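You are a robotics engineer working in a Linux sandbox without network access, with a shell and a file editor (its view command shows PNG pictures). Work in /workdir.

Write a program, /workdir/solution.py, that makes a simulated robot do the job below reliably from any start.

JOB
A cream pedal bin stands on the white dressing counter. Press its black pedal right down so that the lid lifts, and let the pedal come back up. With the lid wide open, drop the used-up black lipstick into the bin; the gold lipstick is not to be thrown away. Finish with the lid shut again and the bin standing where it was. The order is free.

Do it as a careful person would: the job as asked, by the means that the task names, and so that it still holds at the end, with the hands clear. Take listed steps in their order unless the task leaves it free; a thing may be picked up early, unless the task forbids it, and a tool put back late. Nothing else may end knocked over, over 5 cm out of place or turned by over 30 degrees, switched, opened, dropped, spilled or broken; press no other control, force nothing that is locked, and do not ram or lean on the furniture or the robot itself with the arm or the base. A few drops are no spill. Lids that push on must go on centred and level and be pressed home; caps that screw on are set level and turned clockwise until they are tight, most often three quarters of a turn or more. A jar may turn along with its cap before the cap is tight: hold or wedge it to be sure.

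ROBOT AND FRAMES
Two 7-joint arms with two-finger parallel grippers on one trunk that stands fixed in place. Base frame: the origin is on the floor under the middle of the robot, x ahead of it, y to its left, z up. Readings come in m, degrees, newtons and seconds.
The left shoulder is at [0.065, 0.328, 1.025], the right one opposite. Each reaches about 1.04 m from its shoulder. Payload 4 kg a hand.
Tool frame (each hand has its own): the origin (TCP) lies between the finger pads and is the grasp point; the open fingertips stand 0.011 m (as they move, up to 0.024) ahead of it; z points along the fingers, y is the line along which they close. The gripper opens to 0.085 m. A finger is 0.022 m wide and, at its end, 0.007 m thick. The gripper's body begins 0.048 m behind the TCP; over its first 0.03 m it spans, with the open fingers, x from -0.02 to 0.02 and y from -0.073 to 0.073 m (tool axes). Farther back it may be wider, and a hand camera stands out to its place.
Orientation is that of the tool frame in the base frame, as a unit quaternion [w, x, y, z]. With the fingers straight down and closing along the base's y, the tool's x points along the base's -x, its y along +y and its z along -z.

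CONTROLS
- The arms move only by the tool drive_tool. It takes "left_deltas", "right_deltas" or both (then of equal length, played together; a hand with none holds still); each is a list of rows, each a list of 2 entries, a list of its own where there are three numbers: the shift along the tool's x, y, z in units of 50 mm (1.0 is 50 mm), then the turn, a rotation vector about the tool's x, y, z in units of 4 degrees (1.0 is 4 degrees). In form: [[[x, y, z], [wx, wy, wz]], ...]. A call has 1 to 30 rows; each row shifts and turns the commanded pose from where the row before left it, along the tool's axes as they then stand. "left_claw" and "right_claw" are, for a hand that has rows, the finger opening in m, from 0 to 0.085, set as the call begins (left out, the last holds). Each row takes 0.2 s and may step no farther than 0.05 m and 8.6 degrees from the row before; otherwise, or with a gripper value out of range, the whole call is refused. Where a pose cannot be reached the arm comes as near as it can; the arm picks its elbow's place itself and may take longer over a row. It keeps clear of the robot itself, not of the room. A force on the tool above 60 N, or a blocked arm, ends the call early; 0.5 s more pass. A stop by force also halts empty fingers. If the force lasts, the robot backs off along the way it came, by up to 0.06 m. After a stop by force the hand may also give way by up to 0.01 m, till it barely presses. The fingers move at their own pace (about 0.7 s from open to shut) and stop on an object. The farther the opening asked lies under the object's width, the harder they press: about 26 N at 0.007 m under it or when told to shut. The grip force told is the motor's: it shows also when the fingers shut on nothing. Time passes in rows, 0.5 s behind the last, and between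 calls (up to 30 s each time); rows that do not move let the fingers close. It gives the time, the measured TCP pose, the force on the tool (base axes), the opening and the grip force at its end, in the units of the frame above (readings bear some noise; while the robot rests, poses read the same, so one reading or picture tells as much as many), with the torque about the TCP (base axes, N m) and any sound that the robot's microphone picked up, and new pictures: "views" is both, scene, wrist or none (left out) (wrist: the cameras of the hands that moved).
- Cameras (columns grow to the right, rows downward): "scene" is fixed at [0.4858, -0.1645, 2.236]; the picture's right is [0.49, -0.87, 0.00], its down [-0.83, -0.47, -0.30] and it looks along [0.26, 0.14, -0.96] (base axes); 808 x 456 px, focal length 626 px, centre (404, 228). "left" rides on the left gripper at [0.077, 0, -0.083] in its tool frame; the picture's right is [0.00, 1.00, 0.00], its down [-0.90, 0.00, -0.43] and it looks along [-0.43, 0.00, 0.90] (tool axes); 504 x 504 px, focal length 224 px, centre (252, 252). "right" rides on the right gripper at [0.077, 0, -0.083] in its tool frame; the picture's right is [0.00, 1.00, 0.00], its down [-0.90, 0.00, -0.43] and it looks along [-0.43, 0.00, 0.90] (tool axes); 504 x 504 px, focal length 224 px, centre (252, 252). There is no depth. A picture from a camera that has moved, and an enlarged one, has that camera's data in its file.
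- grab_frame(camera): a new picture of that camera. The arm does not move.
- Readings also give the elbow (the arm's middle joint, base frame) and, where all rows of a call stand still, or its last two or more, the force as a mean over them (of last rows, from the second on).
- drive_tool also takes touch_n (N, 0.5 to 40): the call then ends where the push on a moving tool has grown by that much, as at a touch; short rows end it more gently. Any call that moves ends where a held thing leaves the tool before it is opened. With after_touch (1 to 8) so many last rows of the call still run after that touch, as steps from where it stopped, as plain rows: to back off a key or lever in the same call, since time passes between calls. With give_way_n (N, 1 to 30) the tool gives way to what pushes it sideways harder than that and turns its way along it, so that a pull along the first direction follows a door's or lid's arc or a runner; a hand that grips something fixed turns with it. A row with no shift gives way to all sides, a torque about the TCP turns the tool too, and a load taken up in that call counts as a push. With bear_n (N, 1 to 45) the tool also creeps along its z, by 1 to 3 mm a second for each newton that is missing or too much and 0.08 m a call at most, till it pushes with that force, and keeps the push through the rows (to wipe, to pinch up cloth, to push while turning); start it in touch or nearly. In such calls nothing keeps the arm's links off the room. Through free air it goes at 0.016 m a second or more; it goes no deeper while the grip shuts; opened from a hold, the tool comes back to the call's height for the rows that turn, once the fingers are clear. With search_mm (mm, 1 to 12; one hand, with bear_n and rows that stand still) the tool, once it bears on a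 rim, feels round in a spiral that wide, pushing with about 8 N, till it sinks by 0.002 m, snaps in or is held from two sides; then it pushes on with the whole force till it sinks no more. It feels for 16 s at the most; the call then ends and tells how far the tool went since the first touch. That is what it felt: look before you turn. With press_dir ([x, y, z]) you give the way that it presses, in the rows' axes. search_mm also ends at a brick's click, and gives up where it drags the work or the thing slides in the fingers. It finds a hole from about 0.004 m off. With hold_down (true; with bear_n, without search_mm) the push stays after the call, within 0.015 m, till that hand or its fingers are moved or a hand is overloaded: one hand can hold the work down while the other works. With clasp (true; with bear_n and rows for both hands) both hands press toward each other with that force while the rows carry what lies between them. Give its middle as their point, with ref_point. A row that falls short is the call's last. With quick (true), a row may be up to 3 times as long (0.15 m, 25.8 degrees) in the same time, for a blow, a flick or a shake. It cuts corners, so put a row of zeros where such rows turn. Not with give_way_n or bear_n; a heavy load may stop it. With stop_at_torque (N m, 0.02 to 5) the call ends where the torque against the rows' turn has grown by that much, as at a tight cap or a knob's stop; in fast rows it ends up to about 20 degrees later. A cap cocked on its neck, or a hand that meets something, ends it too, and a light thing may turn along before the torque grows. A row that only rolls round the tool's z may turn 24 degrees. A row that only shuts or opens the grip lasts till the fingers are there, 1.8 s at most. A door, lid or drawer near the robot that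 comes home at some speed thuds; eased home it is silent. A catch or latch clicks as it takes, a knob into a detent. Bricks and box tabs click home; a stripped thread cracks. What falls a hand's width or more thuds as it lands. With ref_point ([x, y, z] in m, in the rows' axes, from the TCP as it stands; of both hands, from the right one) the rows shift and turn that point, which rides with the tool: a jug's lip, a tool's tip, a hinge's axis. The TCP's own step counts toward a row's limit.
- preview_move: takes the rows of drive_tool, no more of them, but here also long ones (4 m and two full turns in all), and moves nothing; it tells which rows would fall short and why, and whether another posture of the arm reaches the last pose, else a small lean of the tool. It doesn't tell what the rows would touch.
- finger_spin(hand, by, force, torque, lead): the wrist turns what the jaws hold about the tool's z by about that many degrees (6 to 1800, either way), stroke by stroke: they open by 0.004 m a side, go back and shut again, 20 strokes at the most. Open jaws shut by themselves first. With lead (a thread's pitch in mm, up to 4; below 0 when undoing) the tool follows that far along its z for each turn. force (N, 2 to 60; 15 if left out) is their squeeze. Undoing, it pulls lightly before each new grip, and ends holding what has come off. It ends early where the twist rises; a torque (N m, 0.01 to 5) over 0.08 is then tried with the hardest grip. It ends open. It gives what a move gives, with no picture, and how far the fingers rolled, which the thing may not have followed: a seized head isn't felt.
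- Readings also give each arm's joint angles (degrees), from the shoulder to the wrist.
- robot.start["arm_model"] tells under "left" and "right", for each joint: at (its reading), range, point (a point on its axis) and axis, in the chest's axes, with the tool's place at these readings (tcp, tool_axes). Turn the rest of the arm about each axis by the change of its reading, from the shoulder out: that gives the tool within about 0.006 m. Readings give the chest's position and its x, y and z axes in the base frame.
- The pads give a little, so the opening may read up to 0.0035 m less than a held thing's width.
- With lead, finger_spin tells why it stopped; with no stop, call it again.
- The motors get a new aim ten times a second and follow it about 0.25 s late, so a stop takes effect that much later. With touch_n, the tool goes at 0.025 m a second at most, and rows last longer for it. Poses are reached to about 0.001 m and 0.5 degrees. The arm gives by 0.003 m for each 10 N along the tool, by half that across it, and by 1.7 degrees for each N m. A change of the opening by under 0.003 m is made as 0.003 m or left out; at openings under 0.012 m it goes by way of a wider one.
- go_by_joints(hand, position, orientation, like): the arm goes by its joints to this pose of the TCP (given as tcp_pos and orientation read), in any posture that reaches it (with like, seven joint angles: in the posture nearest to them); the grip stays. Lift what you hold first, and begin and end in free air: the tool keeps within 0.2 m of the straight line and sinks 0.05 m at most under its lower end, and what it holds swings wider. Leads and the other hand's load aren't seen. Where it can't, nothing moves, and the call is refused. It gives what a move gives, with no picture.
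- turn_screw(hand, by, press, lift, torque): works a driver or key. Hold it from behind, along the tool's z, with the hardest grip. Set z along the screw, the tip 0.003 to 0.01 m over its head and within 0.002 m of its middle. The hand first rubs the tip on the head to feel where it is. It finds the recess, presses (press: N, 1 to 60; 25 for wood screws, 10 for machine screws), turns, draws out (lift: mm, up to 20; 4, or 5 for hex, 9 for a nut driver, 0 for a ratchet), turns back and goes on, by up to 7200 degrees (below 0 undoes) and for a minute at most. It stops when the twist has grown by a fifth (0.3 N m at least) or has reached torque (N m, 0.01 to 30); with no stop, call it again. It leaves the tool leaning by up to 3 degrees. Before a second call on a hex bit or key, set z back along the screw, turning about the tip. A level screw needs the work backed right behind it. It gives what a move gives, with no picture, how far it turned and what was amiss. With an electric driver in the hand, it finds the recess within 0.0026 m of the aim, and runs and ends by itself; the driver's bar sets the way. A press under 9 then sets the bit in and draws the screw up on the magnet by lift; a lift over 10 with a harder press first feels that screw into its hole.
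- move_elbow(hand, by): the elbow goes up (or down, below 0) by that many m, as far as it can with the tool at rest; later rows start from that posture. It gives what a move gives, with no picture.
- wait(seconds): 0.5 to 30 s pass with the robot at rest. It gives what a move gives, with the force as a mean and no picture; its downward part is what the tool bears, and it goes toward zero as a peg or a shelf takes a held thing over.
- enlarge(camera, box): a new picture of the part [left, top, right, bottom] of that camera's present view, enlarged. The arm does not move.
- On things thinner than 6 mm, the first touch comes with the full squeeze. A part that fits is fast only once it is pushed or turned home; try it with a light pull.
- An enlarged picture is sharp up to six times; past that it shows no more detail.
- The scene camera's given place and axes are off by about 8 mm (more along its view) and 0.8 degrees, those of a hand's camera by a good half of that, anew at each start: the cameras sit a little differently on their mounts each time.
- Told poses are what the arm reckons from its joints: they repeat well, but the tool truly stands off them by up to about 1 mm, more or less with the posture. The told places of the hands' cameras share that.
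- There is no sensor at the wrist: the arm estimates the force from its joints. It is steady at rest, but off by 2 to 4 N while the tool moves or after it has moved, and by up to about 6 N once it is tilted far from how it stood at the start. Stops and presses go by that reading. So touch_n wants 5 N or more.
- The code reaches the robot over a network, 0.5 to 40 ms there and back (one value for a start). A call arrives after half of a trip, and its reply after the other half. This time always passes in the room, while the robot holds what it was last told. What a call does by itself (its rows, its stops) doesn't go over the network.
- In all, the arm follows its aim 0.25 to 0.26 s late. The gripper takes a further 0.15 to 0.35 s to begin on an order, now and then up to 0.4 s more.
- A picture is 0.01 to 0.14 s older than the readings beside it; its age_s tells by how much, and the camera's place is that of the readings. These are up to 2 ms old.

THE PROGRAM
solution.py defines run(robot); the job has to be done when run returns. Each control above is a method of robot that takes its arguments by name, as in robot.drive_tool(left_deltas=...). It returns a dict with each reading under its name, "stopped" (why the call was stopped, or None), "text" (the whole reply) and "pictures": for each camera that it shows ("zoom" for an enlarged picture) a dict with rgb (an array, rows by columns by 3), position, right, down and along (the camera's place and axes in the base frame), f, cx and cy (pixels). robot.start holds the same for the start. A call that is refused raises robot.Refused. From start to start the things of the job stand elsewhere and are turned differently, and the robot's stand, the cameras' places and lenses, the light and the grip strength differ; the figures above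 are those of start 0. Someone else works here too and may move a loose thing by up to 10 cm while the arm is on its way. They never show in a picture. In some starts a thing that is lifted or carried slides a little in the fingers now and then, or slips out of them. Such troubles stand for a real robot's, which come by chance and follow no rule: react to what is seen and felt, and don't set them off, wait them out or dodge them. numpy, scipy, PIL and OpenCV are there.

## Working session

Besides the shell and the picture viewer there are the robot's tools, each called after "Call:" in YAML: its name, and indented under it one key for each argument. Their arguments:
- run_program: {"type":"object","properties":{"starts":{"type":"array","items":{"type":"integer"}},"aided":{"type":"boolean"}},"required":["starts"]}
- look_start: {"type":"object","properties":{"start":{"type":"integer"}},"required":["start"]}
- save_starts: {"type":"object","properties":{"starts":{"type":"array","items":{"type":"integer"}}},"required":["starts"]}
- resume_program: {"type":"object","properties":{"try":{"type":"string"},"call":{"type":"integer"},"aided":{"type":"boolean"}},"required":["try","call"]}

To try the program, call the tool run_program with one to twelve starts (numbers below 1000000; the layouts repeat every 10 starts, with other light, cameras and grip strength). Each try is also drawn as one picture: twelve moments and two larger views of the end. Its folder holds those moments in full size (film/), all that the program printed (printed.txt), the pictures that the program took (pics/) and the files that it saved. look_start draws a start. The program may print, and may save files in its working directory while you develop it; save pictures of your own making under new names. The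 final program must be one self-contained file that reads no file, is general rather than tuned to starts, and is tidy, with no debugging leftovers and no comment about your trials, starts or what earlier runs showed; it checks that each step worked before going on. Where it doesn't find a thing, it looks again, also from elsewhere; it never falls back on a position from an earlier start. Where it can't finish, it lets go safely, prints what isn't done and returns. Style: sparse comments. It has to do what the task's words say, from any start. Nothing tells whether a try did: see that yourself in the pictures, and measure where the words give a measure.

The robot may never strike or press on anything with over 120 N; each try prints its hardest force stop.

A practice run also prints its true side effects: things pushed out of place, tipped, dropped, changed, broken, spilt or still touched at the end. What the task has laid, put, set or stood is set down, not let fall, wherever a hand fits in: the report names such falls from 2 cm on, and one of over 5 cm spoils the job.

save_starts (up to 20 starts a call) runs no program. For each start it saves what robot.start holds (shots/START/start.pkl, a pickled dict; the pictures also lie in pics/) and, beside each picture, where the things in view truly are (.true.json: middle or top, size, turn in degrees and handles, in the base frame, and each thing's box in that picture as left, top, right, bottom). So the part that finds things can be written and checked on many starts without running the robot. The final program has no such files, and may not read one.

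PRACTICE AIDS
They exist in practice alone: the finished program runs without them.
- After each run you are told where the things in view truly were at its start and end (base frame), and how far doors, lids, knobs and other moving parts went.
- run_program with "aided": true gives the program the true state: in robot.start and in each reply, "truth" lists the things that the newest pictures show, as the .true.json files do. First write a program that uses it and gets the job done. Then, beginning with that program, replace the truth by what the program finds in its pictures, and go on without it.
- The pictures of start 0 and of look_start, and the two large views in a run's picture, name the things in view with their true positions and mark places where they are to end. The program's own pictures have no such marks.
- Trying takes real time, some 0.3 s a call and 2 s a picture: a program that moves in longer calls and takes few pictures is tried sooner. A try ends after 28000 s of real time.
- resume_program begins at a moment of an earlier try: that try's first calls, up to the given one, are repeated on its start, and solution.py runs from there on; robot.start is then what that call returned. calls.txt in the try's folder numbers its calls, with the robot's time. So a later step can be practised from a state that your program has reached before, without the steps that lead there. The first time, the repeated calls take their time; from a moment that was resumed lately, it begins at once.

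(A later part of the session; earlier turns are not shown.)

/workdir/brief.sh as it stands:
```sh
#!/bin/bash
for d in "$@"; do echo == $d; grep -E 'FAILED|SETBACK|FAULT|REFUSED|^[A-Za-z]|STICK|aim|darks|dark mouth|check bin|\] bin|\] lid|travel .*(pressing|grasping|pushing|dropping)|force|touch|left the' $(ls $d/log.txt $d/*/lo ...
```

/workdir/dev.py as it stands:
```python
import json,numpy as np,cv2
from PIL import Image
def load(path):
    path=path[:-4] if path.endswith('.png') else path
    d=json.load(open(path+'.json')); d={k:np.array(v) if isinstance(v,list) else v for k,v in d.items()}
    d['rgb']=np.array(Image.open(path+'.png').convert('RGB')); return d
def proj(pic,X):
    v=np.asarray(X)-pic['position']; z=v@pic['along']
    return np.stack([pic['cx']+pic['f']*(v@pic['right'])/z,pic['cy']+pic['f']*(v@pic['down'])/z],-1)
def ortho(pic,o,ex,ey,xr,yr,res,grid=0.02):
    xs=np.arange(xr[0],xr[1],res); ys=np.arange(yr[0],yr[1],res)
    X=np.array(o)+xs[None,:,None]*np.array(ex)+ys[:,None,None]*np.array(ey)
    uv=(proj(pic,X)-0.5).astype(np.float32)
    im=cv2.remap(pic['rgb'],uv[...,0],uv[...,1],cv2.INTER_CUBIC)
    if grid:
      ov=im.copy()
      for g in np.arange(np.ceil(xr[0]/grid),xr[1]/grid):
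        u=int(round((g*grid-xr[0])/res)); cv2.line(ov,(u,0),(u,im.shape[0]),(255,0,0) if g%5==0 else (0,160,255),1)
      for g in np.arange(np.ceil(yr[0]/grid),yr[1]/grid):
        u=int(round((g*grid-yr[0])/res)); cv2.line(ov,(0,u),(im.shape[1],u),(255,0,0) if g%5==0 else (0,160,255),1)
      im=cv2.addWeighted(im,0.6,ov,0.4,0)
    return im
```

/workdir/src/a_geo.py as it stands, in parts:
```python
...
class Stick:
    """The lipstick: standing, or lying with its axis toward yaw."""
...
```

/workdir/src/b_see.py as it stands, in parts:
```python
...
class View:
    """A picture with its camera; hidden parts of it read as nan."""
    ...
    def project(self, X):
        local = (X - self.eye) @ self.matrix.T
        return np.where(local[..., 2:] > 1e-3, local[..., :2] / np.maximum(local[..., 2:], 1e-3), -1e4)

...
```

Call:
run_program:
  starts: [13,16,18,39,25,27]

```text
start 13: the program ran to its end; ended at 314 s after 151 calls; force stops 0; side effects: none; picture: runs/022_start13/film.png
truly, at the start (base frame, m): pedal middle [0.547, 0.143, 0.839], turned to -0.0 degrees (shut 0.0, open 6.0); pedal bin lid middle [0.666, 0.054, 1.163], turned to -0.0 degrees (shut 0.0, open 94.0); lipstick middle [0.573, 0.205, 0.825], turned 45.0 degrees; pedal bin middle [0.667, 0.053, 0.972], turned -127.0 degrees; lipstick cap middle [0.474, 0.304, 0.85], turned 45.0 degrees; lipstick middle [0.474, 0.304, 0.825], turned 45.0 degrees; facial steamer switch middle [0.583, 0.399, 0.873], turned to -0.0 degrees (shut 0.0, open 14.0); straightener arm middle [0.316, 0.528, 0.846], turned to 11.0 degrees (shut 0.0, open 11.0); lipstick cap middle [0.573, 0.205, 0.85], turned 45.0 degrees; facial steamer middle [0.615, 0.474, 0.931], turned -45.0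 degrees; hair straightener middle [0.346, 0.559, 0.821], turned -45.0 degrees; heat mat middle [0.346, 0.559, 0.801], turned -45.0 degrees; hair straightener on button middle [0.421, 0.633, 0.84], slid to -0.0 (shut 0.0, open 0.003)
truly, at the end (base frame, m): pedal middle [0.547, 0.143, 0.839], turned to -0.0 degrees (shut 0.0, open 6.0); pedal bin lid middle [0.666, 0.054, 1.163], turned to -0.0 degrees (shut 0.0, open 94.0); lipstick middle [0.719, 0.036, 0.835], turned 72.0 degrees; pedal bin middle [0.667, 0.053, 0.972], turned -127.0 degrees; lipstick cap middle [0.474, 0.304, 0.85], turned 45.0 degrees; straightener arm middle [0.316, 0.528, 0.846], turned to 11.0 degrees (shut 0.0, open 11.0); lipstick middle [0.474, 0.304, 0.825], turned 45.0 degrees
truly, parts that move: pedal turns from 0 (shut) to 6 (open) degrees: -0 at the start, -0 to 6.5 on the way, -0 at the end; pedal bin lid turns from 0 (shut) to 94 (open) degrees: -0 at the start, -0 to 94 on the way, -0 at the end; facial steamer switch turns from 0 (shut) to 14 (open) degrees: -0 at the start, -0 to -0 on the way, -0 at the end; straightener arm turns from 0 (shut) to 11 (open) degrees: 11 at the start, 11 to 11 on the way, 11 at the end; hair straightener on button slides from 0 (shut) to 3 (open) mm: -0 at the start, -0 to -0 on the way, -0 at the end; wax warmer dial turns from 0 (shut) to 120 (open) degrees: 0 at the start, 0 to 0 on the way, 0 at the end; medicine cabinet tablet door turns from 0 (shut) to 110 (open) degrees: 0 at the start, 0 to 0 on the way, 0 at the end; nail lamp long timer button slides from 0 (shut) to 3 (open) mm: -0 at the start, -0 to -0 on the way, -0 at the end
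dropping the black lipstick into the bin: the lipstick slipped out of the fingers

start 16: the program ran to its end; ended at 308 s after 150 calls; force stops 0; side effects: none; picture: runs/022_start16/film.png
truly, at the start (base frame, m): pedal middle [0.71, 0.146, 0.839], turned to -0.0 degrees (shut 0.0, open 6.0); pedal bin lid middle [0.81, 0.035, 1.163], turned to -0.0 degrees (shut 0.0, open 94.0); lipstick middle [0.643, 0.276, 0.825], turned 45.0 degrees; pedal bin middle [0.811, 0.035, 0.972], turned -138.0 degrees; lipstick cap middle [0.544, 0.375, 0.85], turned 45.0 degrees; lipstick middle [0.544, 0.375, 0.825], turned 45.0 degrees; straightener arm middle [0.387, 0.599, 0.846], turned to 11.0 degrees (shut 0.0, open 11.0); lipstick cap middle [0.643, 0.276, 0.85], turned 45.0 degrees; facial steamer switch middle [0.654, 0.47, 0.873], turned to -0.0 degrees (shut 0.0, open 14.0); heat mat middle [0.417, 0.629, 0.801], turned -45.0 degrees; hair straightener middle [0.417, 0.629, 0.821], turned -45.0 degrees
truly, at the end (base frame, m): pedal middle [0.711, 0.146, 0.839], turned to -0.0 degrees (shut 0.0, open 6.0); pedal bin lid middle [0.81, 0.035, 1.163], turned to -0.0 degrees (shut 0.0, open 94.0); lipstick middle [0.83, 0.029, 0.835], turned 74.0 degrees; pedal bin middle [0.811, 0.035, 0.972], turned -138.0 degrees; lipstick cap middle [0.544, 0.375, 0.85], turned 45.0 degrees; lipstick middle [0.544, 0.375, 0.825], turned 45.0 degrees; straightener arm middle [0.387, 0.599, 0.846], turned to 11.0 degrees (shut 0.0, open 11.0); facial steamer switch middle [0.654, 0.47, 0.873], turned to -0.0 degrees (shut 0.0, open 14.0)
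truly, parts that move: pedal turns from 0 (shut) to 6 (open) degrees: -0 at the start, -0 to 6.5 on the way, -0 at the end; pedal bin lid turns from 0 (shut) to 94 (open) degrees: -0 at the start, -0 to 94 on the way, -0 at the end; straightener arm turns from 0 (shut) to 11 (open) degrees: 11 at the start, 11 to 11 on the way, 11 at the end; facial steamer switch turns from 0 (shut) to 14 (open) degrees: -0 at the start, -0 to -0 on the way, -0 at the end; wax warmer dial turns from 0 (shut) to 120 (open) degrees: 0 at the start, 0 to 0 on the way, 0 at the end; nail lamp short timer button slides from 0 (shut) to 3 (open) mm: -0 at the start, -0 to -0 on the way, -0 at the end; nail lamp long timer button slides from 0 (shut) to 3 (open) mm: -0 at the start, -0 to -0 on the way, -0 at the end; medicine cabinet tablet door turns from 0 (shut) to 110 (open) degrees: 0 at the start, 0 to 0 on the way, 0 at the end
dropping the black lipstick into the bin: the lipstick slipped out of the fingers

start 18: the program ran to its end; ended at 261 s after 109 calls; force stops 0; side effects: none; picture: runs/022_start18/film.png
truly, at the start (base frame, m): pedal middle [0.658, -0.315, 0.839], turned to -0.0 degrees (shut 0.0, open 6.0); pedal bin lid middle [0.753, -0.2, 1.163], turned to -0.0 degrees (shut 0.0, open 94.0); lipstick middle [0.983, -0.007, 0.825], turned -45.0 degrees; pedal bin middle [0.754, -0.199, 0.972], turned -40.0 degrees; nail brush middle [0.536, -0.437, 0.88], turned -56.0 degrees; brush pot middle [0.552, -0.453, 0.84], turned -45.0 degrees; gel polish pot middle [0.544, -0.332, 0.809], turned -45.0 degrees; face cream lid middle [0.445, -0.587, 0.847], turned -135.0 degrees; face cream jar middle [0.445, -0.587, 0.825], turned -135.0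 degrees
truly, at the end (base frame, m): pedal middle [0.658, -0.315, 0.839], turned to -0.0 degrees (shut 0.0, open 6.0); pedal bin lid middle [0.753, -0.2, 1.163], turned to -0.0 degrees (shut 0.0, open 94.0); lipstick middle [0.754, -0.215, 0.835], turned 50.0 degrees; pedal bin middle [0.754, -0.199, 0.972], turned -40.0 degrees; nail brush middle [0.536, -0.437, 0.88], turned -56.0 degrees; face cream lid middle [0.445, -0.587, 0.847], turned -135.0 degrees; brush pot middle [0.552, -0.453, 0.84], turned -45.0 degrees; face cream jar middle [0.445, -0.587, 0.825], turned -135.0 degrees; gel polish pot middle [0.544, -0.332, 0.809], turned -45.0 degrees
truly, parts that move: pedal turns from 0 (shut) to 6 (open) degrees: -0 at the start, -0 to 6.5 on the way, -0 at the end; pedal bin lid turns from 0 (shut) to 94 (open) degrees: -0 at the start, -0 to 94 on the way, -0 at the end; nail lamp long timer button slides from 0 (shut) to 3 (open) mm: -0 at the start, -0 to -0 on the way, -0 at the end; medicine cabinet tablet door turns from 0 (shut) to 110 (open) degrees: 0 at the start, 0 to 0 on the way, 0 at the end; eye shadow compact lid turns from 0 (shut) to 125 (open) degrees: -0 at the start, -0 to -0 on the way, -0 at the end; medicine cabinet plaster door turns from 0 (shut) to 110 (open) degrees: 0 at the start, 0 to 0 on the way, 0 at the end; nail lamp short timer button slides from 0 (shut) to 3 (open) mm: -0 at the start, -0 to -0 on the way, -0 at the end; dresser make-up drawer slides from 0 (shut) to 370 (open) mm: 0 at the start, 0 to 0 on the way, 0 at the end
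dropping the black lipstick into the bin: the lipstick slipped out of the fingers

start 39: the program ran to its end; ended at 243 s after 104 calls; force stops 0; side effects: none; picture: runs/022_start39/film.png
truly, at the start (base frame, m): pedal middle [0.755, -0.389, 0.839], turned to -0.0 degrees (shut 0.0, open 6.0); pedal bin lid middle [0.667, -0.269, 1.163], turned to -0.0 degrees (shut 0.0, open 94.0); pedal bin middle [0.667, -0.268, 0.972], turned 36.0 degrees; gel polish pot middle [0.403, -0.474, 0.809], turned -45.0 degrees; nail brush middle [0.395, -0.579, 0.88], turned -56.0 degrees; brush pot middle [0.41, -0.594, 0.84], turned -45.0 degrees
truly, at the end (base frame, m): pedal middle [0.753, -0.389, 0.839], turned to -0.0 degrees (shut 0.0, open 6.0); pedal bin lid middle [0.667, -0.268, 1.163], turned to -0.0 degrees (shut 0.0, open 94.0); lipstick middle [0.721, -0.288, 0.834], turned 70.0 degrees; pedal bin middle [0.667, -0.267, 0.972], turned 35.0 degrees; nail brush middle [0.395, -0.579, 0.88], turned -56.0 degrees; face cream lid middle [0.304, -0.728, 0.847], turned -135.0 degrees; face cream jar middle [0.304, -0.728, 0.825], turned -135.0 degrees; brush pot middle [0.41, -0.594, 0.84], turned -45.0 degrees; gel polish pot middle [0.403, -0.474, 0.809], turned -45.0 degrees
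truly, parts that move: pedal turns from 0 (shut) to 6 (open) degrees: -0 at the start, -0 to 6.5 on the way, -0 at the end; pedal bin lid turns from 0 (shut) to 94 (open) degrees: -0 at the start, -0 to 92.5 on the way, -0 at the end; nail lamp long timer button slides from 0 (shut) to 3 (open) mm: -0 at the start, -0 to -0 on the way, -0 at the end; medicine cabinet tablet door turns from 0 (shut) to 110 (open) degrees: 0 at the start, 0 to 0 on the way, 0 at the end; eye shadow compact lid turns from 0 (shut) to 125 (open) degrees: -0 at the start, -0 to -0 on the way, -0 at the end; wax warmer dial turns from 0 (shut) to 120 (open) degrees: 0 at the start, 0 to 0 on the way, 0 at the end; nail lamp short timer button slides from 0 (shut) to 3 (open) mm: -0 at the start, -0 to -0 on the way, -0 at the end; facial steamer switch turns from 0 (shut) to 14 (open) degrees: -0 at the start, -0 to -0 on the way, -0 at the end

start 25: the program ran to its end; ended at 263 s after 108 calls; force stops 0; side effects: none; picture: runs/022_start25/film.png
truly, at the start (base frame, m): pedal middle [0.627, -0.289, 0.839], turned to -0.0 degrees (shut 0.0, open 6.0); pedal bin lid middle [0.718, -0.171, 1.163], turned to -0.0 degrees (shut 0.0, open 94.0); lipstick middle [0.983, 0.064, 0.825], turned -45.0 degrees; pedal bin middle [0.719, -0.17, 0.972], turned -38.0 degrees; nail brush middle [0.536, -0.367, 0.88], turned -56.0 degrees; face cream lid middle [0.445, -0.516, 0.847], turned -135.0 degrees; brush pot middle [0.552, -0.382, 0.84], turned -45.0 degrees; face cream jar middle [0.445, -0.516, 0.825], turned -135.0 degrees; gel polish pot middle [0.544, -0.262, 0.809], turned -45.0 degrees; nail polish cap middle [0.544, -0.615, 0.854], turned -135.0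 degrees
truly, at the end (base frame, m): pedal middle [0.627, -0.289, 0.839], turned to -0.0 degrees (shut 0.0, open 6.0); pedal bin lid middle [0.719, -0.171, 1.163], turned to -0.0 degrees (shut 0.0, open 94.0); lipstick middle [0.744, -0.193, 0.835], turned -148.0 degrees; pedal bin middle [0.719, -0.17, 0.972], turned -38.0 degrees; nail brush middle [0.536, -0.367, 0.88], turned -56.0 degrees; face cream lid middle [0.445, -0.516, 0.847], turned -135.0 degrees
truly, parts that move: pedal turns from 0 (shut) to 6 (open) degrees: -0 at the start, -0 to 6.5 on the way, -0 at the end; pedal bin lid turns from 0 (shut) to 94 (open) degrees: -0 at the start, -0 to 94 on the way, -0 at the end; eye shadow compact lid turns from 0 (shut) to 125 (open) degrees: -0 at the start, -0 to -0 on the way, -0 at the end; medicine cabinet plaster door turns from 0 (shut) to 110 (open) degrees: 0 at the start, 0 to 0 on the way, 0 at the end; nail lamp long timer button slides from 0 (shut) to 3 (open) mm: -0 at the start, -0 to -0 on the way, -0 at the end; medicine cabinet tablet door turns from 0 (shut) to 110 (open) degrees: 0 at the start, 0 to 0 on the way, 0 at the end; sunday lid turns from 0 (shut) to 120 (open) degrees: -0 at the start, -0 to -0 on the way, -0 at the end; nail lamp short timer button slides from 0 (shut) to 3 (open) mm: -0 at the start, -0 to -0 on the way, -0 at the end
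dropping the black lipstick into the bin: the lipstick slipped out of the fingers

start 27: the program ran to its end; ended at 231 s after 111 calls; force stops 0; side effects: none; picture: runs/022_start27/film.png
truly, at the start (base frame, m): pedal middle [0.42, 0.262, 0.839], turned to -0.0 degrees (shut 0.0, open 6.0); pedal bin lid middle [0.527, 0.365, 1.163], turned to -0.0 degrees (shut 0.0, open 94.0); lipstick middle [0.396, 0.523, 0.825], turned 45.0 degrees; pedal bin middle [0.528, 0.366, 0.972], turned -46.0 degrees; lipstick cap middle [0.396, 0.523, 0.85], turned 45.0 degrees; lipstick cap middle [0.297, 0.622, 0.85], turned 45.0 degrees; lipstick middle [0.297, 0.622, 0.825], turned 45.0 degrees
truly, at the end (base frame, m): pedal middle [0.42, 0.262, 0.839], turned to -0.0 degrees (shut 0.0, open 6.0); pedal bin lid middle [0.527, 0.365, 1.163], turned to -0.0 degrees (shut 0.0, open 94.0); lipstick middle [0.5, 0.356, 0.835], turned 106.0 degrees; pedal bin middle [0.528, 0.366, 0.972], turned -46.0 degrees; lipstick cap middle [0.297, 0.622, 0.85], turned 45.0 degrees; lipstick middle [0.297, 0.622, 0.825], turned 45.0 degrees; facial steamer switch middle [0.406, 0.717, 0.873], turned to -0.0 degrees (shut 0.0, open 14.0); heat mat middle [0.17, 0.877, 0.801], turned -45.0 degrees; hair straightener middle [0.17, 0.877, 0.821], turned -45.0 degrees
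truly, parts that move: pedal turns from 0 (shut) to 6 (open) degrees: -0 at the start, -0 to 6.5 on the way, -0 at the end; pedal bin lid turns from 0 (shut) to 94 (open) degrees: -0 at the start, -0 to 94 on the way, -0 at the end; facial steamer switch turns from 0 (shut) to 14 (open) degrees: -0 at the start, -0 to -0 on the way, -0 at the end; straightener arm turns from 0 (shut) to 11 (open) degrees: 11 at the start, 11 to 11 on the way, 11 at the end; medicine cabinet tablet door turns from 0 (shut) to 110 (open) degrees: 0 at the start, 0 to 0 on the way, 0 at the end; wax warmer dial turns from 0 (shut) to 120 (open) degrees: 0 at the start, 0 to 0 on the way, 0 at the end; hair straightener on button slides from 0 (shut) to 3 (open) mm: -0 at the start, -0 to -0 on the way, -0 at the end; nail lamp short timer button slides from 0 (shut) to 3 (open) mm: -0 at the start, -0 to -0 on the way, -0 at the end
dropping the black lipstick into the bin: the lipstick slipped out of the fingers
```

```bash
cd /workdir; for d in runs/022_*; do echo == $d; grep -h 'FAULT\|SLIP\|BACKING\|refused from\|FAILED\|SETBACK\|STICK\|aim\|look for\|travel.*grasp' $d/log.txt | sed 's/np.float64//g; s/\([0-9]\.[0-9][0-9][0-9]\)[0-9]*/\1/g' | cut -c1-150; done; grep -v ' plan \|cand' runs/022_start39/log.txt | tail -60 | cut -c1-220
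```

```text
== runs/022_start13
[369] look for stick at [0.577 0.214 0.836] 
[398] look for stick at [0.518 0.288 0.8  ] 
[422] look for stick at [ 0.896 -0.098  0.8  ] 
[453] look for stick at [ 1.041 -0.192  0.836] 
[480] look for stick at [0.322 0.487 0.8  ] 
[531] look for stick at [ 1.093 -0.297  0.8  ] 
[575] STICK (array([0.577, 0.202, 0.836]), False, (0.020)) 0.714 
[683] travel left grasping cost 6.8 2 
[702] aim 0.409 [-0.003  0.007  0.   ] 
[728] FAULT slip at [0.58  0.23  0.914] 
[748] SLIP [[0.577 0.202 0.86 ]
[748] SETBACK dropping the black lipstick into the bin the lipstick slipped out of the fingers 
[749] look for stick at [0.577 0.202 0.8  ] 
[775] STICK (array([0.582, 0.231, 0.836]), False, (0.049)) 0.913 
[842] travel left grasping cost 4.9 2 
[856] aim 0.944 [-0.     0.001  0.   ] 
== runs/022_start16
[402] look for stick at [0.645 0.276 0.836] 
[435] STICK (array([0.643, 0.279, 0.836]), False, (-0.181)) 1.0 
[485] travel left grasping cost 0.6 2 
[509] aim 0.772 [ 0.001 -0.002  0.   ] 
[535] FAULT slip at [0.642 0.279 0.899] 
[560] SLIP [[0.643 0.279 0.839]
[560] SETBACK dropping the black lipstick into the bin the lipstick slipped out of the fingers 
[561] look for stick at [0.643 0.279 0.8  ] 
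[594] look for stick at [ 1.051 -0.109  0.8  ] 
[639] look for stick at [0.477 0.476 0.8  ] 
[674] look for stick at [ 1.248 -0.308  0.8  ] 
[706] look for stick at [0.388 0.615 0.81 ] 
[740] STICK (array([0.581, 0.309, 0.81 ]), True, (2.666)) 0.607 
[816] travel left grasping cost 2.2 2 
[831] aim 0.725 [-0.001  0.001  0.   ] 
== runs/022_start18
[307] look for stick at [ 0.984 -0.003  0.836] 
[377] STICK (array([ 0.985, -0.01 ,  0.836]), False, (0.312)) 1.0 
[479] travel left grasping cost 2.3 2 
[503] aim 0.999 [0.001 0.003 0.   ] 
[531] FAULT slip at [0.944 0.009 0.884] 
[557] SLIP [[ 0.985 -0.01   0.844]
[557] SETBACK dropping the black lipstick into the bin the lipstick slipped out of the fingers 
[559] look for stick at [0.953 0.007 0.8  ] 
[596] STICK (array([ 0.999, -0.023,  0.81 ]), True, (2.601)) 0.9 
[739] travel left grasping cost 4.3 3 
[761] aim 1.0 [-0.003  0.001  0.   ] 
== runs/022_start25
[327] look for stick at [0.978 0.062 0.836] 
[390] STICK (array([0.984, 0.063, 0.836]), False, (0.012)) 1.0 
[493] travel left grasping cost 1.5 2 
[516] aim 0.979 [0.    0.002 0.   ] 
[549] FAULT slip at [0.944 0.08  0.88 ] 
[580] SLIP [[0.984 0.063 0.838]
[580] SETBACK dropping the black lipstick into the bin the lipstick slipped out of the fingers 
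[581] look for stick at [0.921 0.046 0.8  ] 
[614] STICK (array([1.005, 0.058, 0.81 ]), True, (-0.067)) 0.9 
[725] travel left grasping cost 3.3 2 
[735] aim 1.0 [-0.002 -0.     0.   ] 
== runs/022_start27
[274] look for stick at [0.393 0.524 0.836] 
[319] STICK (array([0.392, 0.521, 0.836]), False, (-0.016)) 0.990 
[366] travel left grasping cost 1.6 2 
[386] aim 0.738 [0.005 0.002 0.   ] 
[415] FAULT slip at [0.388 0.544 0.897] 
[440] SLIP [[0.392 0.521 0.841]
[440] SETBACK dropping the black lipstick into the bin the lipstick slipped out of the fingers 
[441] look for stick at [0.383 0.548 0.836] 
[471] STICK (array([0.39 , 0.542, 0.836]), False, (0.051)) 0.996 
[558] travel left grasping cost 1.0 2 
[574] aim 0.682 [-0.002  0.004  0.   ] 
== runs/022_start39
[196] TRAVEL FAILED no path 
[200] TRAVEL FAILED no path 
[204] TRAVEL FAILED no path 
[207] TRAVEL FAILED no path 
[410] look for stick at [ 0.842 -0.151  0.836] 
[461] STICK (array([ 0.841, -0.148,  0.836]), False, (-0.039)) 1.0 
[565] travel right grasping cost 7.9 4 
[612] aim 1.0 [ 0.    -0.001  0.   ] 
[635] FAULT slip at [ 0.808 -0.111  0.883] 
[443] arrival cost 0.06931324569067797 0.958390770413174 
[448] grip left 0.085 0.0848  t=129.2 
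[455] shift left [ 0.039 -0.036  0.046] [0.6558, -0.0069, 1.1134] [2.7, -5.0, -3.9] [0.23, 0.1, 0.24] 0.0848 None  t=131.6 
[460] shift left [-0.058 -0.028 -0.025] [0.5976, -0.0339, 1.0881] [2.6, -3.7, -2.5] [0.24, 0.11, 0.05] 0.0848 None  t=132.9 
[461] STICK (array([ 0.841, -0.148,  0.836]), False, np.float64(-0.03958542998877223)) 1.0 
[488] travel left resting cost 0.4 2 
[558] swing left [  -5.   16.  -49.   93. -140.  -61.  121.] off [-0. -0. -0.  0.  0.  0.  0.] [0.5293, 0.1386, 1.0885] miss 0.0006 0.0848 None  t=159.6 
[564] swing left [  -9.    4.  -47.  100. -143.  -85.  116.] off [ 1. -0.  2. -0. -0.  0.  0.] [0.4059, 0.296, 1.1245] miss 0.0004 0.0848 None  t=161.5 
[564] arrival cost 2.6975626995749267e-13 0.35062176285860286 
[565] travel right grasping cost 7.9 4 
[573] swing right [108.  12. 126.  81.  41.  91. -23.] off [-6.  2. -2.  0. -4. -2.  3.] [0.3232, -0.5585, 1.3298] miss 0.0009 0.0 None  t=164.1 
[577] swing right [ 94.  11. 103.  62.  59.  84. -18.] off [-2.  1.  1. -0. -2. -1.  1.] [0.4037, -0.5446, 1.5165] miss 0.0005 0.0 None  t=165.8 
[583] swing right [ 67.  30.  73.  46.  50.  52. -47.] off [-0.  0. -0. -0.  0.  0. -0.] [0.6545, -0.2433, 1.6044] miss 0.0011 0.0 None  t=168.0 
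[590] swing right [ 42.  49.  42.  29.  43.  22. -78.] off [ 0.  0.  1. -0. -1.  0.  0.] [0.883, -0.0026, 1.4516] miss 0.0007 0.0 None  t=170.3 
[596] swing right [ 43.  62.  44.  28.  39.  47. -84.] off [ 0. -0.  1.  0. -1. -0.  0.] [0.906, -0.0623, 1.2211] miss 0.0006 0.0 None  t=172.5 
[601] swing right [ 44.  75.  44.  27.  36.  73. -91.] off [ 1. -0.  1.  1. -1. -1. -0.] [0.8376, -0.136, 1.0295] miss 0.0002 0.0 None  t=174.4 
[601] arrival cost 6.845350294245188 7.9191220457406 
[604] grip right 0.048 0.048  t=175.8 
[611] shift right [-0.052  0.051 -0.125] [0.7848, -0.0845, 0.9042] [3.1, 1.3, -0.3] [0.11, 0.34, -0.66] 0.048 None  t=178.9 
[612] aim 1.0 [ 0.    -0.001  0.   ] 
[616] shift right [ 0.015 -0.017 -0.014] [0.8002, -0.102, 0.8902] [0.0, 0.6, -0.6] [0.23, 0.16, -0.25] 0.048 None  t=180.6 
[622] shift right [ 0.042 -0.047 -0.04 ] [0.8417, -0.1486, 0.8503] [1.0, 1.4, -1.1] [0.01, 0.12, -0.39] 0.048 None  t=184.1 
[627] grip right 0.0 0.02  t=185.9 
[635] shift right [-0.034  0.038  0.032] [0.8076, -0.111, 0.8829] [0.0, 0.7, -1.5] [0.05, 0.11, -0.2] 0.02 None  t=188.2 
[635] FAULT slip at [ 0.808 -0.111  0.883] 
[638] grip right 0.03 0.03  t=189.1 
[645] grip right 0.0 0.0204  t=191.2 
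[653] shift right [-0.023  0.025  0.021] [0.7853, -0.0852, 0.9045] [0.6, 0.9, -0.8] [0.14, 0.2, -0.36] 0.0204 None  t=193.5 
[659] shift right [ 0.052 -0.051  0.125] [0.8381, -0.1355, 1.0289] [0.3, 1.6, -1.5] [-0.02, 0.12, -0.34] 0.0204 None  t=195.7 
[661] travel right dropping cost 0.7 4 
[676] swing right [ 38.  52.  42.  16.  26.  47. -94.] off [ 0. -0. -1.  1.  2. -0. -1.] [0.8792, -0.0681, 1.4076] miss 0.0008 0.0204 None  t=199.7 
[688] swing right [ 37.  30.  53.  27.  51.  87. -51.] off [ 0. -0. -0.  0.  0. -0. -0.] [0.5639, -0.4556, 1.561] miss 0.0007 0.0204 None  t=202.8 
[697] swing right [ 28.  29.  47.  34.  10.  89. -26.] off [-1. -0. -3. -0.  2.  0. -1.] [0.654, -0.4123, 1.3463] miss 0.0006 0.0204 None  t=205.5 
[704] swing right [ 19.  29.  41.  40. -31.  91.  -1.] off [-1. -1. -5.  1.  3. -1. -1.] [0.6719, -0.2667, 1.249] miss 0.0003 0.0204 None  t=208.3 
[704] arrival cost -0.07018315717450203 0.694139055517467 
[706] darks 1.0 
[711] shift right [ 0.    -0.    -0.111] [0.6715, -0.2666, 1.1392] [1.6, -0.8, 0.8] [0.2, 0.22, 0.16] 0.0204 None  t=210.2 
[715] KEYS {'stopped': None, 'time': 211.3, 'heard': 'thud', 'pictures': {}} 
[715] grip right 0.045 0.0452  t=211.3 heard: thud
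[721] shift right [ 0.001 -0.     0.111] [0.6722, -0.2678, 1.2496] [2.3, -0.4, 0.6] [-0.04, 0.4, 0.14] 0.0452 None  t=214.1 
[725] travel right resting cost 0.5 2 
[736] swing right [  5.   9.  45.  69. -12.  95.   2.] off [ 0. -0.  0.  0.  0. -0.  0.] [0.4322, -0.5204, 1.2151] miss 0.0007 0.0452 None  t=219.2 
[741] swing right [ -7. -11.  53.  99.   5.  99.   5.] off [-1.  0. -1.  0. -0. -0.  0.] [0.1384, -0.5354, 1.1247] miss 0.0004 0.0452 None  t=221.4 
[741] arrival cost 8.425954659045726e-14 0.5188489702744365 
[745] grip left 0.0 0.0  t=222.9 
[747] travel left pushing_lid cost 0.5 2 
[752] swing left [  11.    2.  -36.   87. -143.  -67.  120.] off [-3.  1. -3. -1.  0. -1. -0.] [0.4884, 0.1239, 1.2289] miss 0.0002 0.0 None  t=225.5 
[756] swing left [  29.   -0.  -27.   74. -143.  -50.  124.] off [-16.   1. -17.  -1.   1.  -1.  -1.] [0.4766, -0.0378, 1.4066] miss 0.0010 0.0 None  t=227.0 
[756] arrival cost 0.17525160026733785 0.5387133154043249 
[759] shift left [ 0.071 -0.024 -0.049] [0.5475, -0.0624, 1.3575] [1.2, -4.4, -5.0] [-0.02, -0.6, 0.46] 0.0 None  t=228.6 
[770] shift left [ 0.051 -0.069  0.009] [0.5989, -0.1312, 1.3658] [2.3, -4.5, -3.9] [0.01, -0.43, 0.48] 0.0 None  t=232.5 
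[781] shift left [ 0.04  -0.055 -0.006] [0.6388, -0.186, 1.3601] [2.0, -4.7, -4.0] [-0.12, -0.46, 0.34] 0.0 None  t=235.8 
[785] KEYS {'stopped': None, 'time': 237.3, 'heard': 'thud', 'pictures': {}} 
[785] wait  t=237.3 heard: thud
[790] shift left [-0.091  0.124 -0.003] [0.5485, -0.0618, 1.3569] [2.3, -5.2, -4.6] [0.01, -0.5, 0.46] 0.0 None  t=239.4 
[794] shift left [-0.072  0.025  0.05 ] [0.4763, -0.0363, 1.4072] [2.3, -3.7, -5.4] [-0.03, -0.6, 0.4] 0.0 None  t=240.9 
[794] travel left resting cost 0.3 2 
[800] swing left [   1.  -23.  -25.  103. -139.  -77.  131.] off [ 2.  0.  1. -0.  1. -1. -1.] [0.3605, 0.3682, 1.2758] miss 0.0007 0.0 None  t=243.3 
[800] arrival cost 3.7243708061706134e-13 0.3164418079025605 
[801] dark mouth 0.0 
```

```bash
cd /workdir && grep -v 'cand' runs/022_start39/log.txt | sed -n 1,75p | grep -v '\] press\|shift right \[-\?0. ' | cut -c1-200; grep 'cand\|look for' runs/022_start16/log.txt | tail -32; grep 'cand\|look for' runs/022_start13/log.txt | head -30; ls runs/022_start16/pics runs/022_start13/pics | grep png | tr '\n' ' '
```

```text
[  3] shift left [-0.12  0.    0.  ] [0.2539, 0.3363, 1.1296] [2.1, -1.1, -1.4] [0.14, 0.29, 0.04] 0.0853 None  t=1.5 
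[  6] shift right [-0.12  0.    0.  ] [0.253, -0.3356, 1.129] [1.5, 1.0, -0.4] [-0.15, 0.15, 0.03] 0.0853 None  t=2.8 
[  9] lid [ 0.675 -0.27   1.149] 0.6027478 
[ 14]    plan looking left cost 16.6 bias 15.0 awk 0.0 gap 0.063 tilt 44 
[ 16]    plan looking left cost 15.6 bias 14.0 awk 0.0 gap 0.051 tilt 43 
[ 16]    plan looking left cost 15.1 bias 13.5 awk 0.0 gap 0.042 tilt 41 
[ 18]    plan looking right cost 1.2 bias 0.6 awk 0.0 gap 0.063 tilt 31 
[ 18] travel right looking cost 1.2 3 
[ 28] swing right [ 98. -33.  63. 100.  20. 102. 111.] off [ 0. -0.  0. -0.  0.  0. -0.] [0.2938, -0.3435, 1.1094] miss 0.0006 0.0853 None  t=8.7 
[ 32] swing right [ 99. -26.  87.  95.  16.  97. 101.] off [ 0.  0.  1. -0. -0. -0.  0.] [0.3373, -0.3841, 1.0933] miss 0.0004 0.0853 None  t=10.5 
[ 36] swing right [110. -36. 117.  64.   6.  80.  75.] off [ 1.  1.  3. -0. -2. -0.  2.] [0.5781, -0.5353, 1.1371] miss 0.0006 0.0853 None  t=12.8 
[ 36] arrival cost 0.5581162592700032 1.2087538432869191 
[ 40] shift right [0.054 0.026 0.035] [0.6321, -0.509, 1.1718] [3.5, -1.5, 0.7] [0.14, 0.48, 0.23] 0.0853 None  t=14.1 
[ 44] shift right [ 0.002 -0.066 -0.024] [0.634, -0.5747, 1.1477] [4.6, 0.3, 0.7] [-0.09, 0.74, 0.12] 0.0853 None  t=15.4 
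[ 44] bin [ 0.683 -0.269  5.341] [ 0.667 -0.267  5.347] (np.float64(0.7944444444444444), np.float64(0.8)) 
[ 49] counter [ 0.707 -0.707  0.   ] 0.5524024954597033 
[ 54]    plan pressing left cost 158.1 bias 4.2 awk 0.0 gap -0.080 tilt 69 
[ 56]    plan pressing left cost 158.3 bias 4.2 awk 0.0 gap -0.078 tilt 69 
[ 59]    plan pressing left cost 157.8 bias 4.2 awk 0.0 gap -0.080 tilt 69 
[ 62]    plan pressing right cost 5.5 bias 1.1 awk 0.0 gap 0.014 tilt 27 
[ 63]    plan pushing_lid left cost 12.7 bias 7.5 awk 0.0 gap 0.013 tilt 93 
[ 64]    plan pushing_lid left cost 11.4 bias 6.7 awk 0.0 gap 0.018 tilt 91 
[ 65]    plan pushing_lid left cost 9.9 bias 3.3 awk 0.0 gap 0.006 tilt 89 
[111] grip right 0.0 0.0  t=37.7 
[114] travel right pressing cost 5.5 2 
[130] swing right [135. -45. 138.  43.   2.  96. -17.] off [ 0. -0.  0. -0.  0.  0. -0.] [0.6305, -0.4831, 1.1054] miss 0.0003 0.0 None  t=44.1 
[130] arrival cost 4.911035080261914 5.496716832177835 
[133] check bin [ 0.     0.001 -0.01 ] -0.02285714285714291 
[141] shift right [ 0.112  0.073 -0.177] [0.7431, -0.4111, 0.9282] [2.4, -0.9, 3.1] [-0.08, 0.34, 0.15] 0.0 None  t=47.5 
[155] shift right [-0.001  0.001 -0.082] [0.7421, -0.4099, 0.8572] [-2.6, -0.8, 16.4] [0.08, 0.4, 0.31] 0.0 None  t=52.1 
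[175]    plan pushing_lid left cost 9.9 bias 3.3 awk 0.0 gap 0.006 tilt 89 
[176]    plan pushing_lid left cost 8.7 bias 4.5 awk 0.0 gap 0.022 tilt 87 
[177]    plan pushing_lid left cost 8.7 bias 4.5 awk 0.0 gap 0.022 tilt 87 
[191] grip left 0.0 0.0  t=61.5 
[196] travel left pushing_lid cost 8.7 None 
[196] TRAVEL FAILED no path 
[197]    plan pushing_lid left cost 12.3 bias 4.9 awk 0.0 gap 0.007 tilt 126 
[198]    plan pushing_lid left cost 10.4 bias 3.2 awk 0.0 gap 0.006 tilt 126 
[199]    plan pushing_lid left cost 9.8 bias 2.4 awk 0.0 gap 0.006 tilt 126 
[200] travel left pushing_lid cost 9.8 None 
[200] TRAVEL FAILED no path 
[201]    plan pushing_lid left cost 12.2 bias 6.5 awk 0.0 gap 0.012 tilt 90 
[202]    plan pushing_lid left cost 12.2 bias 6.5 awk 0.0 gap 0.012 tilt 90 
[203]    plan pushing_lid left cost 10.6 bias 4.4 awk 0.0 gap 0.008 tilt 126 
[204] travel left pushing_lid cost 10.6 None 
[204] TRAVEL FAILED no path 
[204]    plan pushing_lid left cost 11.5 bias 5.9 awk 0.0 gap 0.014 tilt 90 
[205]    plan pushing_lid left cost 8.1 bias 3.8 awk 0.0 gap 0.022 tilt 88 
[206]    plan pushing_lid left cost 8.1 bias 3.8 awk 0.0 gap 0.022 tilt 88 
[207] travel left pushing_lid cost 8.1 None 
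[207] TRAVEL FAILED no path 
[208]    plan pushing_lid left cost 12.7 bias 6.1 awk 0.0 gap 0.013 tilt 93 
[209]    plan pushing_lid left cost 12.5 bias 6.7 awk 0.0 gap 0.013 tilt 89 
[210]    plan pushing_lid left cost 12.5 bias 6.7 awk 0.0 gap 0.013 tilt 89 
[210] travel left pushing_lid cost 12.5 3 
[270] swing left [ 85. -22.  27. 101.   5.  71. 114.] off [-1.  1. -0. -0. -1.  0.  1.] [0.2655, 0.0801, 1.189] miss 0.0006 0.0 None  t=79.4 
[280] swing left [ 80.  -7.  15.  97. -13.  39. 100.] off [-0.  0. -0. -0. -0.  0.  0.] [0.2362, -0.1514, 1.2562] miss 0.0002 0.0 None  t=81.7 
[289] swing left [ 75.   8.   2.  92. -31.   6.  85.] off [-3.  0. -3. -0.  2. -0. -2.] [0.2302, -0.3144, 1.3034] miss 0.0016 0.0 None  t=84.1 
[297] swing left [ 71.  23. -10.  88. -48. -26.  70.] off [ 1.  0.  1.  0.  1.  0. -1.] [0.3018, -0.3857, 1.2898] miss 0.0007 0.0 None  t=86.4 
[307] swing left [ 73.  37. -13.  71. -62. -58.  50.] off [ 1. -0.  1.  0. -0.  1. -0.] [0.4134, -0.3738, 1.3097] miss 0.0012 0.0 None  t=88.7 
[316] swing left [ 74.  51. -17.  54. -77. -90.  32.] off [ 1. -0.  2. -0. -1.  1. -0.] [0.4638, -0.28, 1.2168] miss 0.0008 0.0 None  t=91.0 
[ 60]    cand False [ 0.316  0.545 -0.162] 0.61 b/r 0.91 
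[ 61]    cand False [ 0.645  0.276 -0.097] 0.81 b/r 0.84 
[402]    cand False [ 0.646  0.279 -0.129] 0.68 b/r 0.86 
[402]    cand True [ 1.224 -0.031  0.302] 0.00 b/r 0.48 
[402] look for stick at [0.645 0.276 0.836] 
[434]    cand False [ 0.643  0.279 -0.181] 1.00 b/r 0.76 
[434]    cand True [0.664 0.292 0.553] 0.46 b/r 0.76 
[434]    cand False [ 0.643  0.279 -0.177] 1.00 b/r 0.76 
[434]    cand False [ 1.243 -0.39  -0.119] 0.00 b/r 0.00 
[435]    cand True [0.664 0.292 0.545] 0.46 b/r 0.76 
[509]    cand False [0.644 0.276 0.032] 0.77 b/r 0.81 
[561]    cand False [ 1.229 -0.025  0.205] 0.00 b/r 0.49 
[561]    cand True [ 1.266 -0.055  1.542] 0.00 b/r 0.40 
[561] look for stick at [0.643 0.279 0.8  ] 
[593]    cand False [ 0.546  0.374 -0.064] 0.00 b/r 0.29 
[593]    cand True [0.581 0.309 2.667] 0.71 b/r 0.96 
[593]    cand False [0.815 0.169 0.218] 0.00 b/r 0.00 
[594]    cand True [0.358 0.587 0.736] 0.00 b/r 0.44 
[594]    cand True [0.581 0.309 2.664] 0.66 b/r 0.96 
[594]    cand True [0.388 0.615 0.699] 0.68 b/r 0.55 
[594] look for stick at [ 1.051 -0.109  0.8  ] 
[639]    cand True [ 1.248 -0.05   1.778] 0.00 b/r 0.39 
[639] look for stick at [0.477 0.476 0.8  ] 
[673]    cand True [0.361 0.579 0.776] 0.00 b/r 0.43 
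[674]    cand True [0.36  0.579 0.777] 0.00 b/r 0.43 
[674]    cand True [0.58 0.31 2.65] 0.51 b/r 0.97 
[674]    cand True [0.388 0.604 0.747] 0.43 b/r 0.63 
[674] look for stick at [ 1.248 -0.308  0.8  ] 
[705]    cand False [ 0.94   0.009 -0.056] 0.00 b/r 0.00 
[706]    cand True [ 1.236 -0.068  2.64 ] 0.00 b/r 0.39 
[706] look for stick at [0.388 0.615 0.81 ] 
[831]    cand True [0.58  0.31  2.658] 0.73 b/r 0.91 
[ 53]    cand False [ 0.578  0.214 -0.133] 0.87 b/r 0.91 
[ 53]    cand False [ 1.041 -0.192  0.102] 0.64 b/r 0.71 
[ 53]    cand False [ 1.41  -0.181 -0.16 ] 0.42 b/r 2.07 
[ 54]    cand False [ 0.573  0.209 -0.078] 0.83 b/r 0.86 
[ 54]    cand False [ 0.631  0.183 -0.158] 0.00 b/r 0.00 
[ 56]    cand True [0.574 0.203 0.69 ] 0.38 b/r 0.86 
[ 56]    cand True [0.286 0.502 0.557] 0.00 b/r 0.42 
[368]    cand False [0.577 0.214 0.206] 1.00 b/r 0.89 
[368]    cand False [ 1.037 -0.19   0.168] 0.48 b/r 0.72 
[368]    cand False [ 1.41  -0.181  0.023] 0.43 b/r 2.03 
[369]    cand True [0.281 0.554 0.697] 0.62 b/r 0.90 
[369]    cand True [ 1.043 -0.189  2.475] 0.37 b/r 0.71 
[369] look for stick at [0.577 0.214 0.836] 
[397]    cand False [0.577 0.202 0.02 ] 0.71 b/r 0.84 
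[397]    cand False [ 0.683  0.189 -0.062] 0.00 b/r 0.00 
[397]    cand False [ 0.489  0.312 -0.199] 0.00 b/r 0.43 
[398]    cand False [ 0.578  0.202 -0.032] 0.75 b/r 0.84 
[398]    cand True [0.766 0.2   2.233] 0.00 b/r 0.13 
[398]    cand True [ 0.966 -0.381  2.22 ] 0.00 b/r 0.00 
[398] look for stick at [0.518 0.288 0.8  ] 
[421]    cand False [ 0.576  0.201 -0.102] 0.65 b/r 0.84 
[421]    cand False [0.488 0.314 0.02 ] 0.00 b/r 0.39 
[421]    cand False [0.463 0.283 0.262] 0.00 b/r 0.47 
[421]    cand True [0.476 0.299 0.973] 0.00 b/r 0.47 
[421]    cand False [0.576 0.201 0.006] 0.65 b/r 0.84 
[422]    cand True [0.763 0.2   2.217] 0.00 b/r 0.13 
[422]    cand True [0.292 0.503 0.744] 0.00 b/r 0.38 
[422]    cand True [0.32  0.53  0.798] 0.00 b/r 0.45 
[422] look for stick at [ 0.896 -0.098  0.8  ] 
[453]    cand True [ 1.323 -0.242 -0.059] 0.37 b/r 0.83 
000_left.png 000_right.png 000_scene.png 003_scene.png 006_left.png 008_left.png 010_left.png 023_right.png 024_scene.png 057_scene.png 058_scene.png 063_right.png 065_right.png 067_right.png 070_right.png 072_right.png 074_right.png 078_right.png 080_right.png 082_right.png 085_right.png 087_right.png 089_right.png 097_left.png 099_left.png 101_left.png 106_right.png 108_right.png 111_right.png 119_left.png 133_scene.png 137_left.png 139_left.png 141_left.png 147_left.png 157_left.png 158_scene.png 178_scene.png 000_left.png 000_right.png 000_scene.png 003_scene.png 007_left.png 009_left.png 012_left.png 025_right.png 026_scene.png 059_scene.png 060_scene.png 065_right.png 067_right.png 069_right.png 079_left.png 093_scene.png 097_left.png 099_left.png 102_left.png 107_right.png 109_right.png 111_right.png 116_left.png 118_left.png 120_left.png 125_right.png 127_right.png 129_right.png 134_left.png 136_left.png 138_left.png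 145_left.png 155_left.png 156_scene.png 177_scene.png 
```

```bash
cd /workdir && cat > t27.py <<'E'
exec(open('vis.py').read())
rows=[]
for d,fs,st in (('runs/022_start13',['063_right','065_right','067_right','070_right','119_left'],Stick(0.573,0.205,0.,False)),('runs/022_start16',['097_left','099_left','102_left','116_left','145_left'],Stick(0.581,0.309,2.66,True))):
    row=[]
    for f in fs:
        v=View(load(d+'/pics/'+f+'.png')); u=v.project(st.centre).round().astype(int)
        im=cv2.copyMakeBorder(v.rgb.astype(np.uint8),60,60,60,60,cv2.BORDER_CONSTANT)
        c=im[u[1]+15:u[1]+105,u[0]+15:u[0]+105]; row.append(cv2.resize(c,(300,300),interpolation=cv2.INTER_CUBIC))
    rows.append(np.hstack(row))
cv2.imwrite('out/t27.png',np.vstack(rows)[...,::-1])
E
python t27.py
```

```text
(no output)
```

View /workdir/out/t27.png

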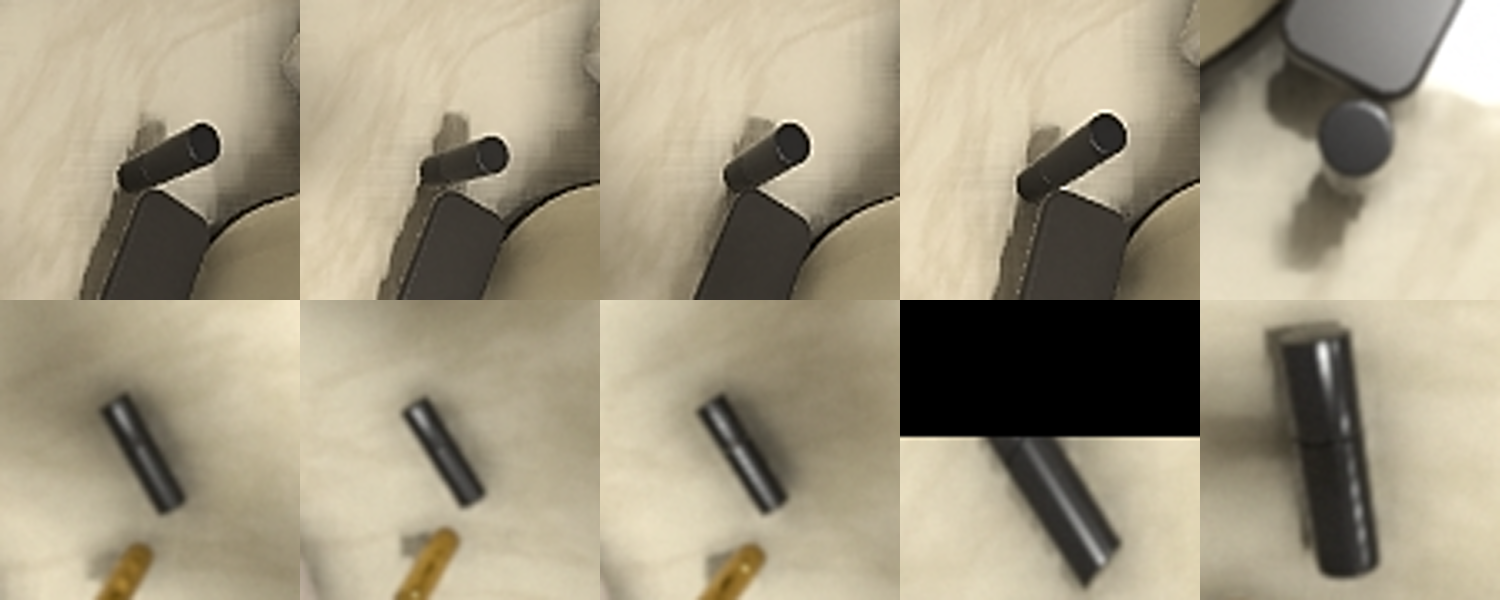

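```bash
cd /workdir && cat t22.py t23.py dev.py | head -60; ls runs/*/pics/*.png | wc -l; cat runs/022_start16/pics/097_left.json
```

```text
exec(open('vis.py').read())
def log(*a,**k): pass
def room_of(s):
    c,a,n,e,l=lay(s); return Room(Bin(*c,a),n,e),l
for d in sorted(glob.glob('runs/011_*')+glob.glob('runs/012_*')):
    s=int(d.split('start')[1]); f=[x for x in sorted(glob.glob(d+'/pics/*.png')) if '000_' not in x and 'scene' not in x]
    sc=sorted(glob.glob(d+'/pics/*scene.png'))
    room,l=room_of(s)
    for fs,lid in ((f[:3],SHUT),(f[4:7],WIDE)):
        room.lids=lid
        vs=[hand_view(x) for x in fs]
        for lying in (False,True):
            t=time.time()
            r=sorted(find_sticks(vs,room,room.bin.centre,0.8,lying),key=lambda t:-t[0])
            print(s,lid,lying,'%.1fs'%(time.time()-t),[('%.2f'%a,b.centre[:2].round(2).tolist(),'*' if apart(b.centre,l)<0.04 else '') for a,b in r[:3] if a>0.3])
exec(open('vis.py').read())
def nums(s): return np.array([float(x) for x in s.split()])
rows=[]
for f in sorted(glob.glob('runs/01[1-9]_*/printed.txt')+glob.glob('runs/0[1-9][0-9]_*/log.txt')):
    s=int(f.split('start')[1].split('/')[0]); b=None
    txt=open(f).read()
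    if 'swing' not in txt: continue
    st=start(s%10); chest,axes=np.array(st['chest position']),np.array(st['chest axes'])
    arms={h:Arm(st['arm_model'][h],chest,axes) for h in HANDS}
    for l in txt.split('\n'):
        m=re.search(r'(?:REFUSED|refused from/to) (left|right) \[(.*?)\] \[(.*?)\]',l)
        if m: rows.append((0,s,m[1],arms[m[1]],np.radians(nums(m[2])),np.radians(nums(m[3]))))
        m=re.search(r'swing (left|right) \[(.*?)\] off \[(.*?)\]',l)
        if m: rows.append((1,s,m[1],arms[m[1]],np.radians(nums(m[2])+nums(m[3])),np.radians(nums(m[2]))))
def swivel(arm,q):
    P=arm.forward(q[None])[2][0]-arm.shoulder; ax=unit(P[5]); a=unit(np.cross(ax,P[3])); b=unit(np.cross(ax,UP))
    return np.degrees(np.arctan2(np.cross(b,a)@ax,a@b))
print(np.degrees(rows[0][3].low),np.degrees(rows[0][3].high))
for ok,s,h,arm,a,g in rows:
    if not ok:
        p,R,P,_=arm.forward(line(a,g,12)); p0=arm.forward(a[None])[0][0]
        sag=line(p0,p[-1],12)-p
        print(s,h,np.degrees(a).round().astype(int),np.degrees(g).round().astype(int),'sw %.0f>%.0f'%(swivel(arm,a),swivel(arm,g)),p[-1].round(2),'dev %.2f sink %.2f reach %.3f'%(np.linalg.norm(sag,axis=1).max(),min(p0[2],p[-1,2])-p[:,2].min(),np.linalg.norm(P[-1,5]-arm.shoulder)))
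ok=[(h,swivel(arm,g),swivel(arm,a),np.degrees(g[3]),np.degrees(g[5])) for o,s,h,arm,a,g in rows if o]
print(len(ok))
for h in HANDS:
    v=np.array([r[1:] for r in ok if r[0]==h]); print(h,np.percentile(v,[0,2,10,50,90,98,100],axis=0).T.round())
import json,numpy as np,cv2
from PIL import Image
def load(path):
    path=path[:-4] if path.endswith('.png') else path
    d=json.load(open(path+'.json')); d={k:np.array(v) if isinstance(v,list) else v for k,v in d.items()}
    d['rgb']=np.array(Image.open(path+'.png').convert('RGB')); return d
def proj(pic,X):
    v=np.asarray(X)-pic['position']; z=v@pic['along']
    return np.stack([pic['cx']+pic['f']*(v@pic['right'])/z,pic['cy']+pic['f']*(v@pic['down'])/z],-1)
def ortho(pic,o,ex,ey,xr,yr,res,grid=0.02):
    xs=np.arange(xr[0],xr[1],res); ys=np.arange(yr[0],yr[1],res)
    X=np.array(o)+xs[None,:,None]*np.array(ex)+ys[:,None,None]*np.array(ey)
    uv=(proj(pic,X)-0.5).astype(np.float32)
    im=cv2.remap(pic['rgb'],uv[...,0],uv[...,1],cv2.INTER_CUBIC)
    if grid:
      ov=im.copy()
      for g in np.arange(np.ceil(xr[0]/grid),xr[1]/grid):
        u=int(round((g*grid-xr[0])/res)); cv2.line(ov,(u,0),(u,im.shape[0]),(255,0,0) if g%5==0 else (0,160,255),1)
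1286
{"position": [0.5772, 0.1073, 1.2115], "right": [-0.8213, -0.4148, -0.3916], "down": [-0.5704, 0.5933, 0.5679], "along": [-0.0032, 0.6899, -0.7239], "f": 223.9, "cx": 252.0, "cy": 252.0, "age_s": 0.022}
```

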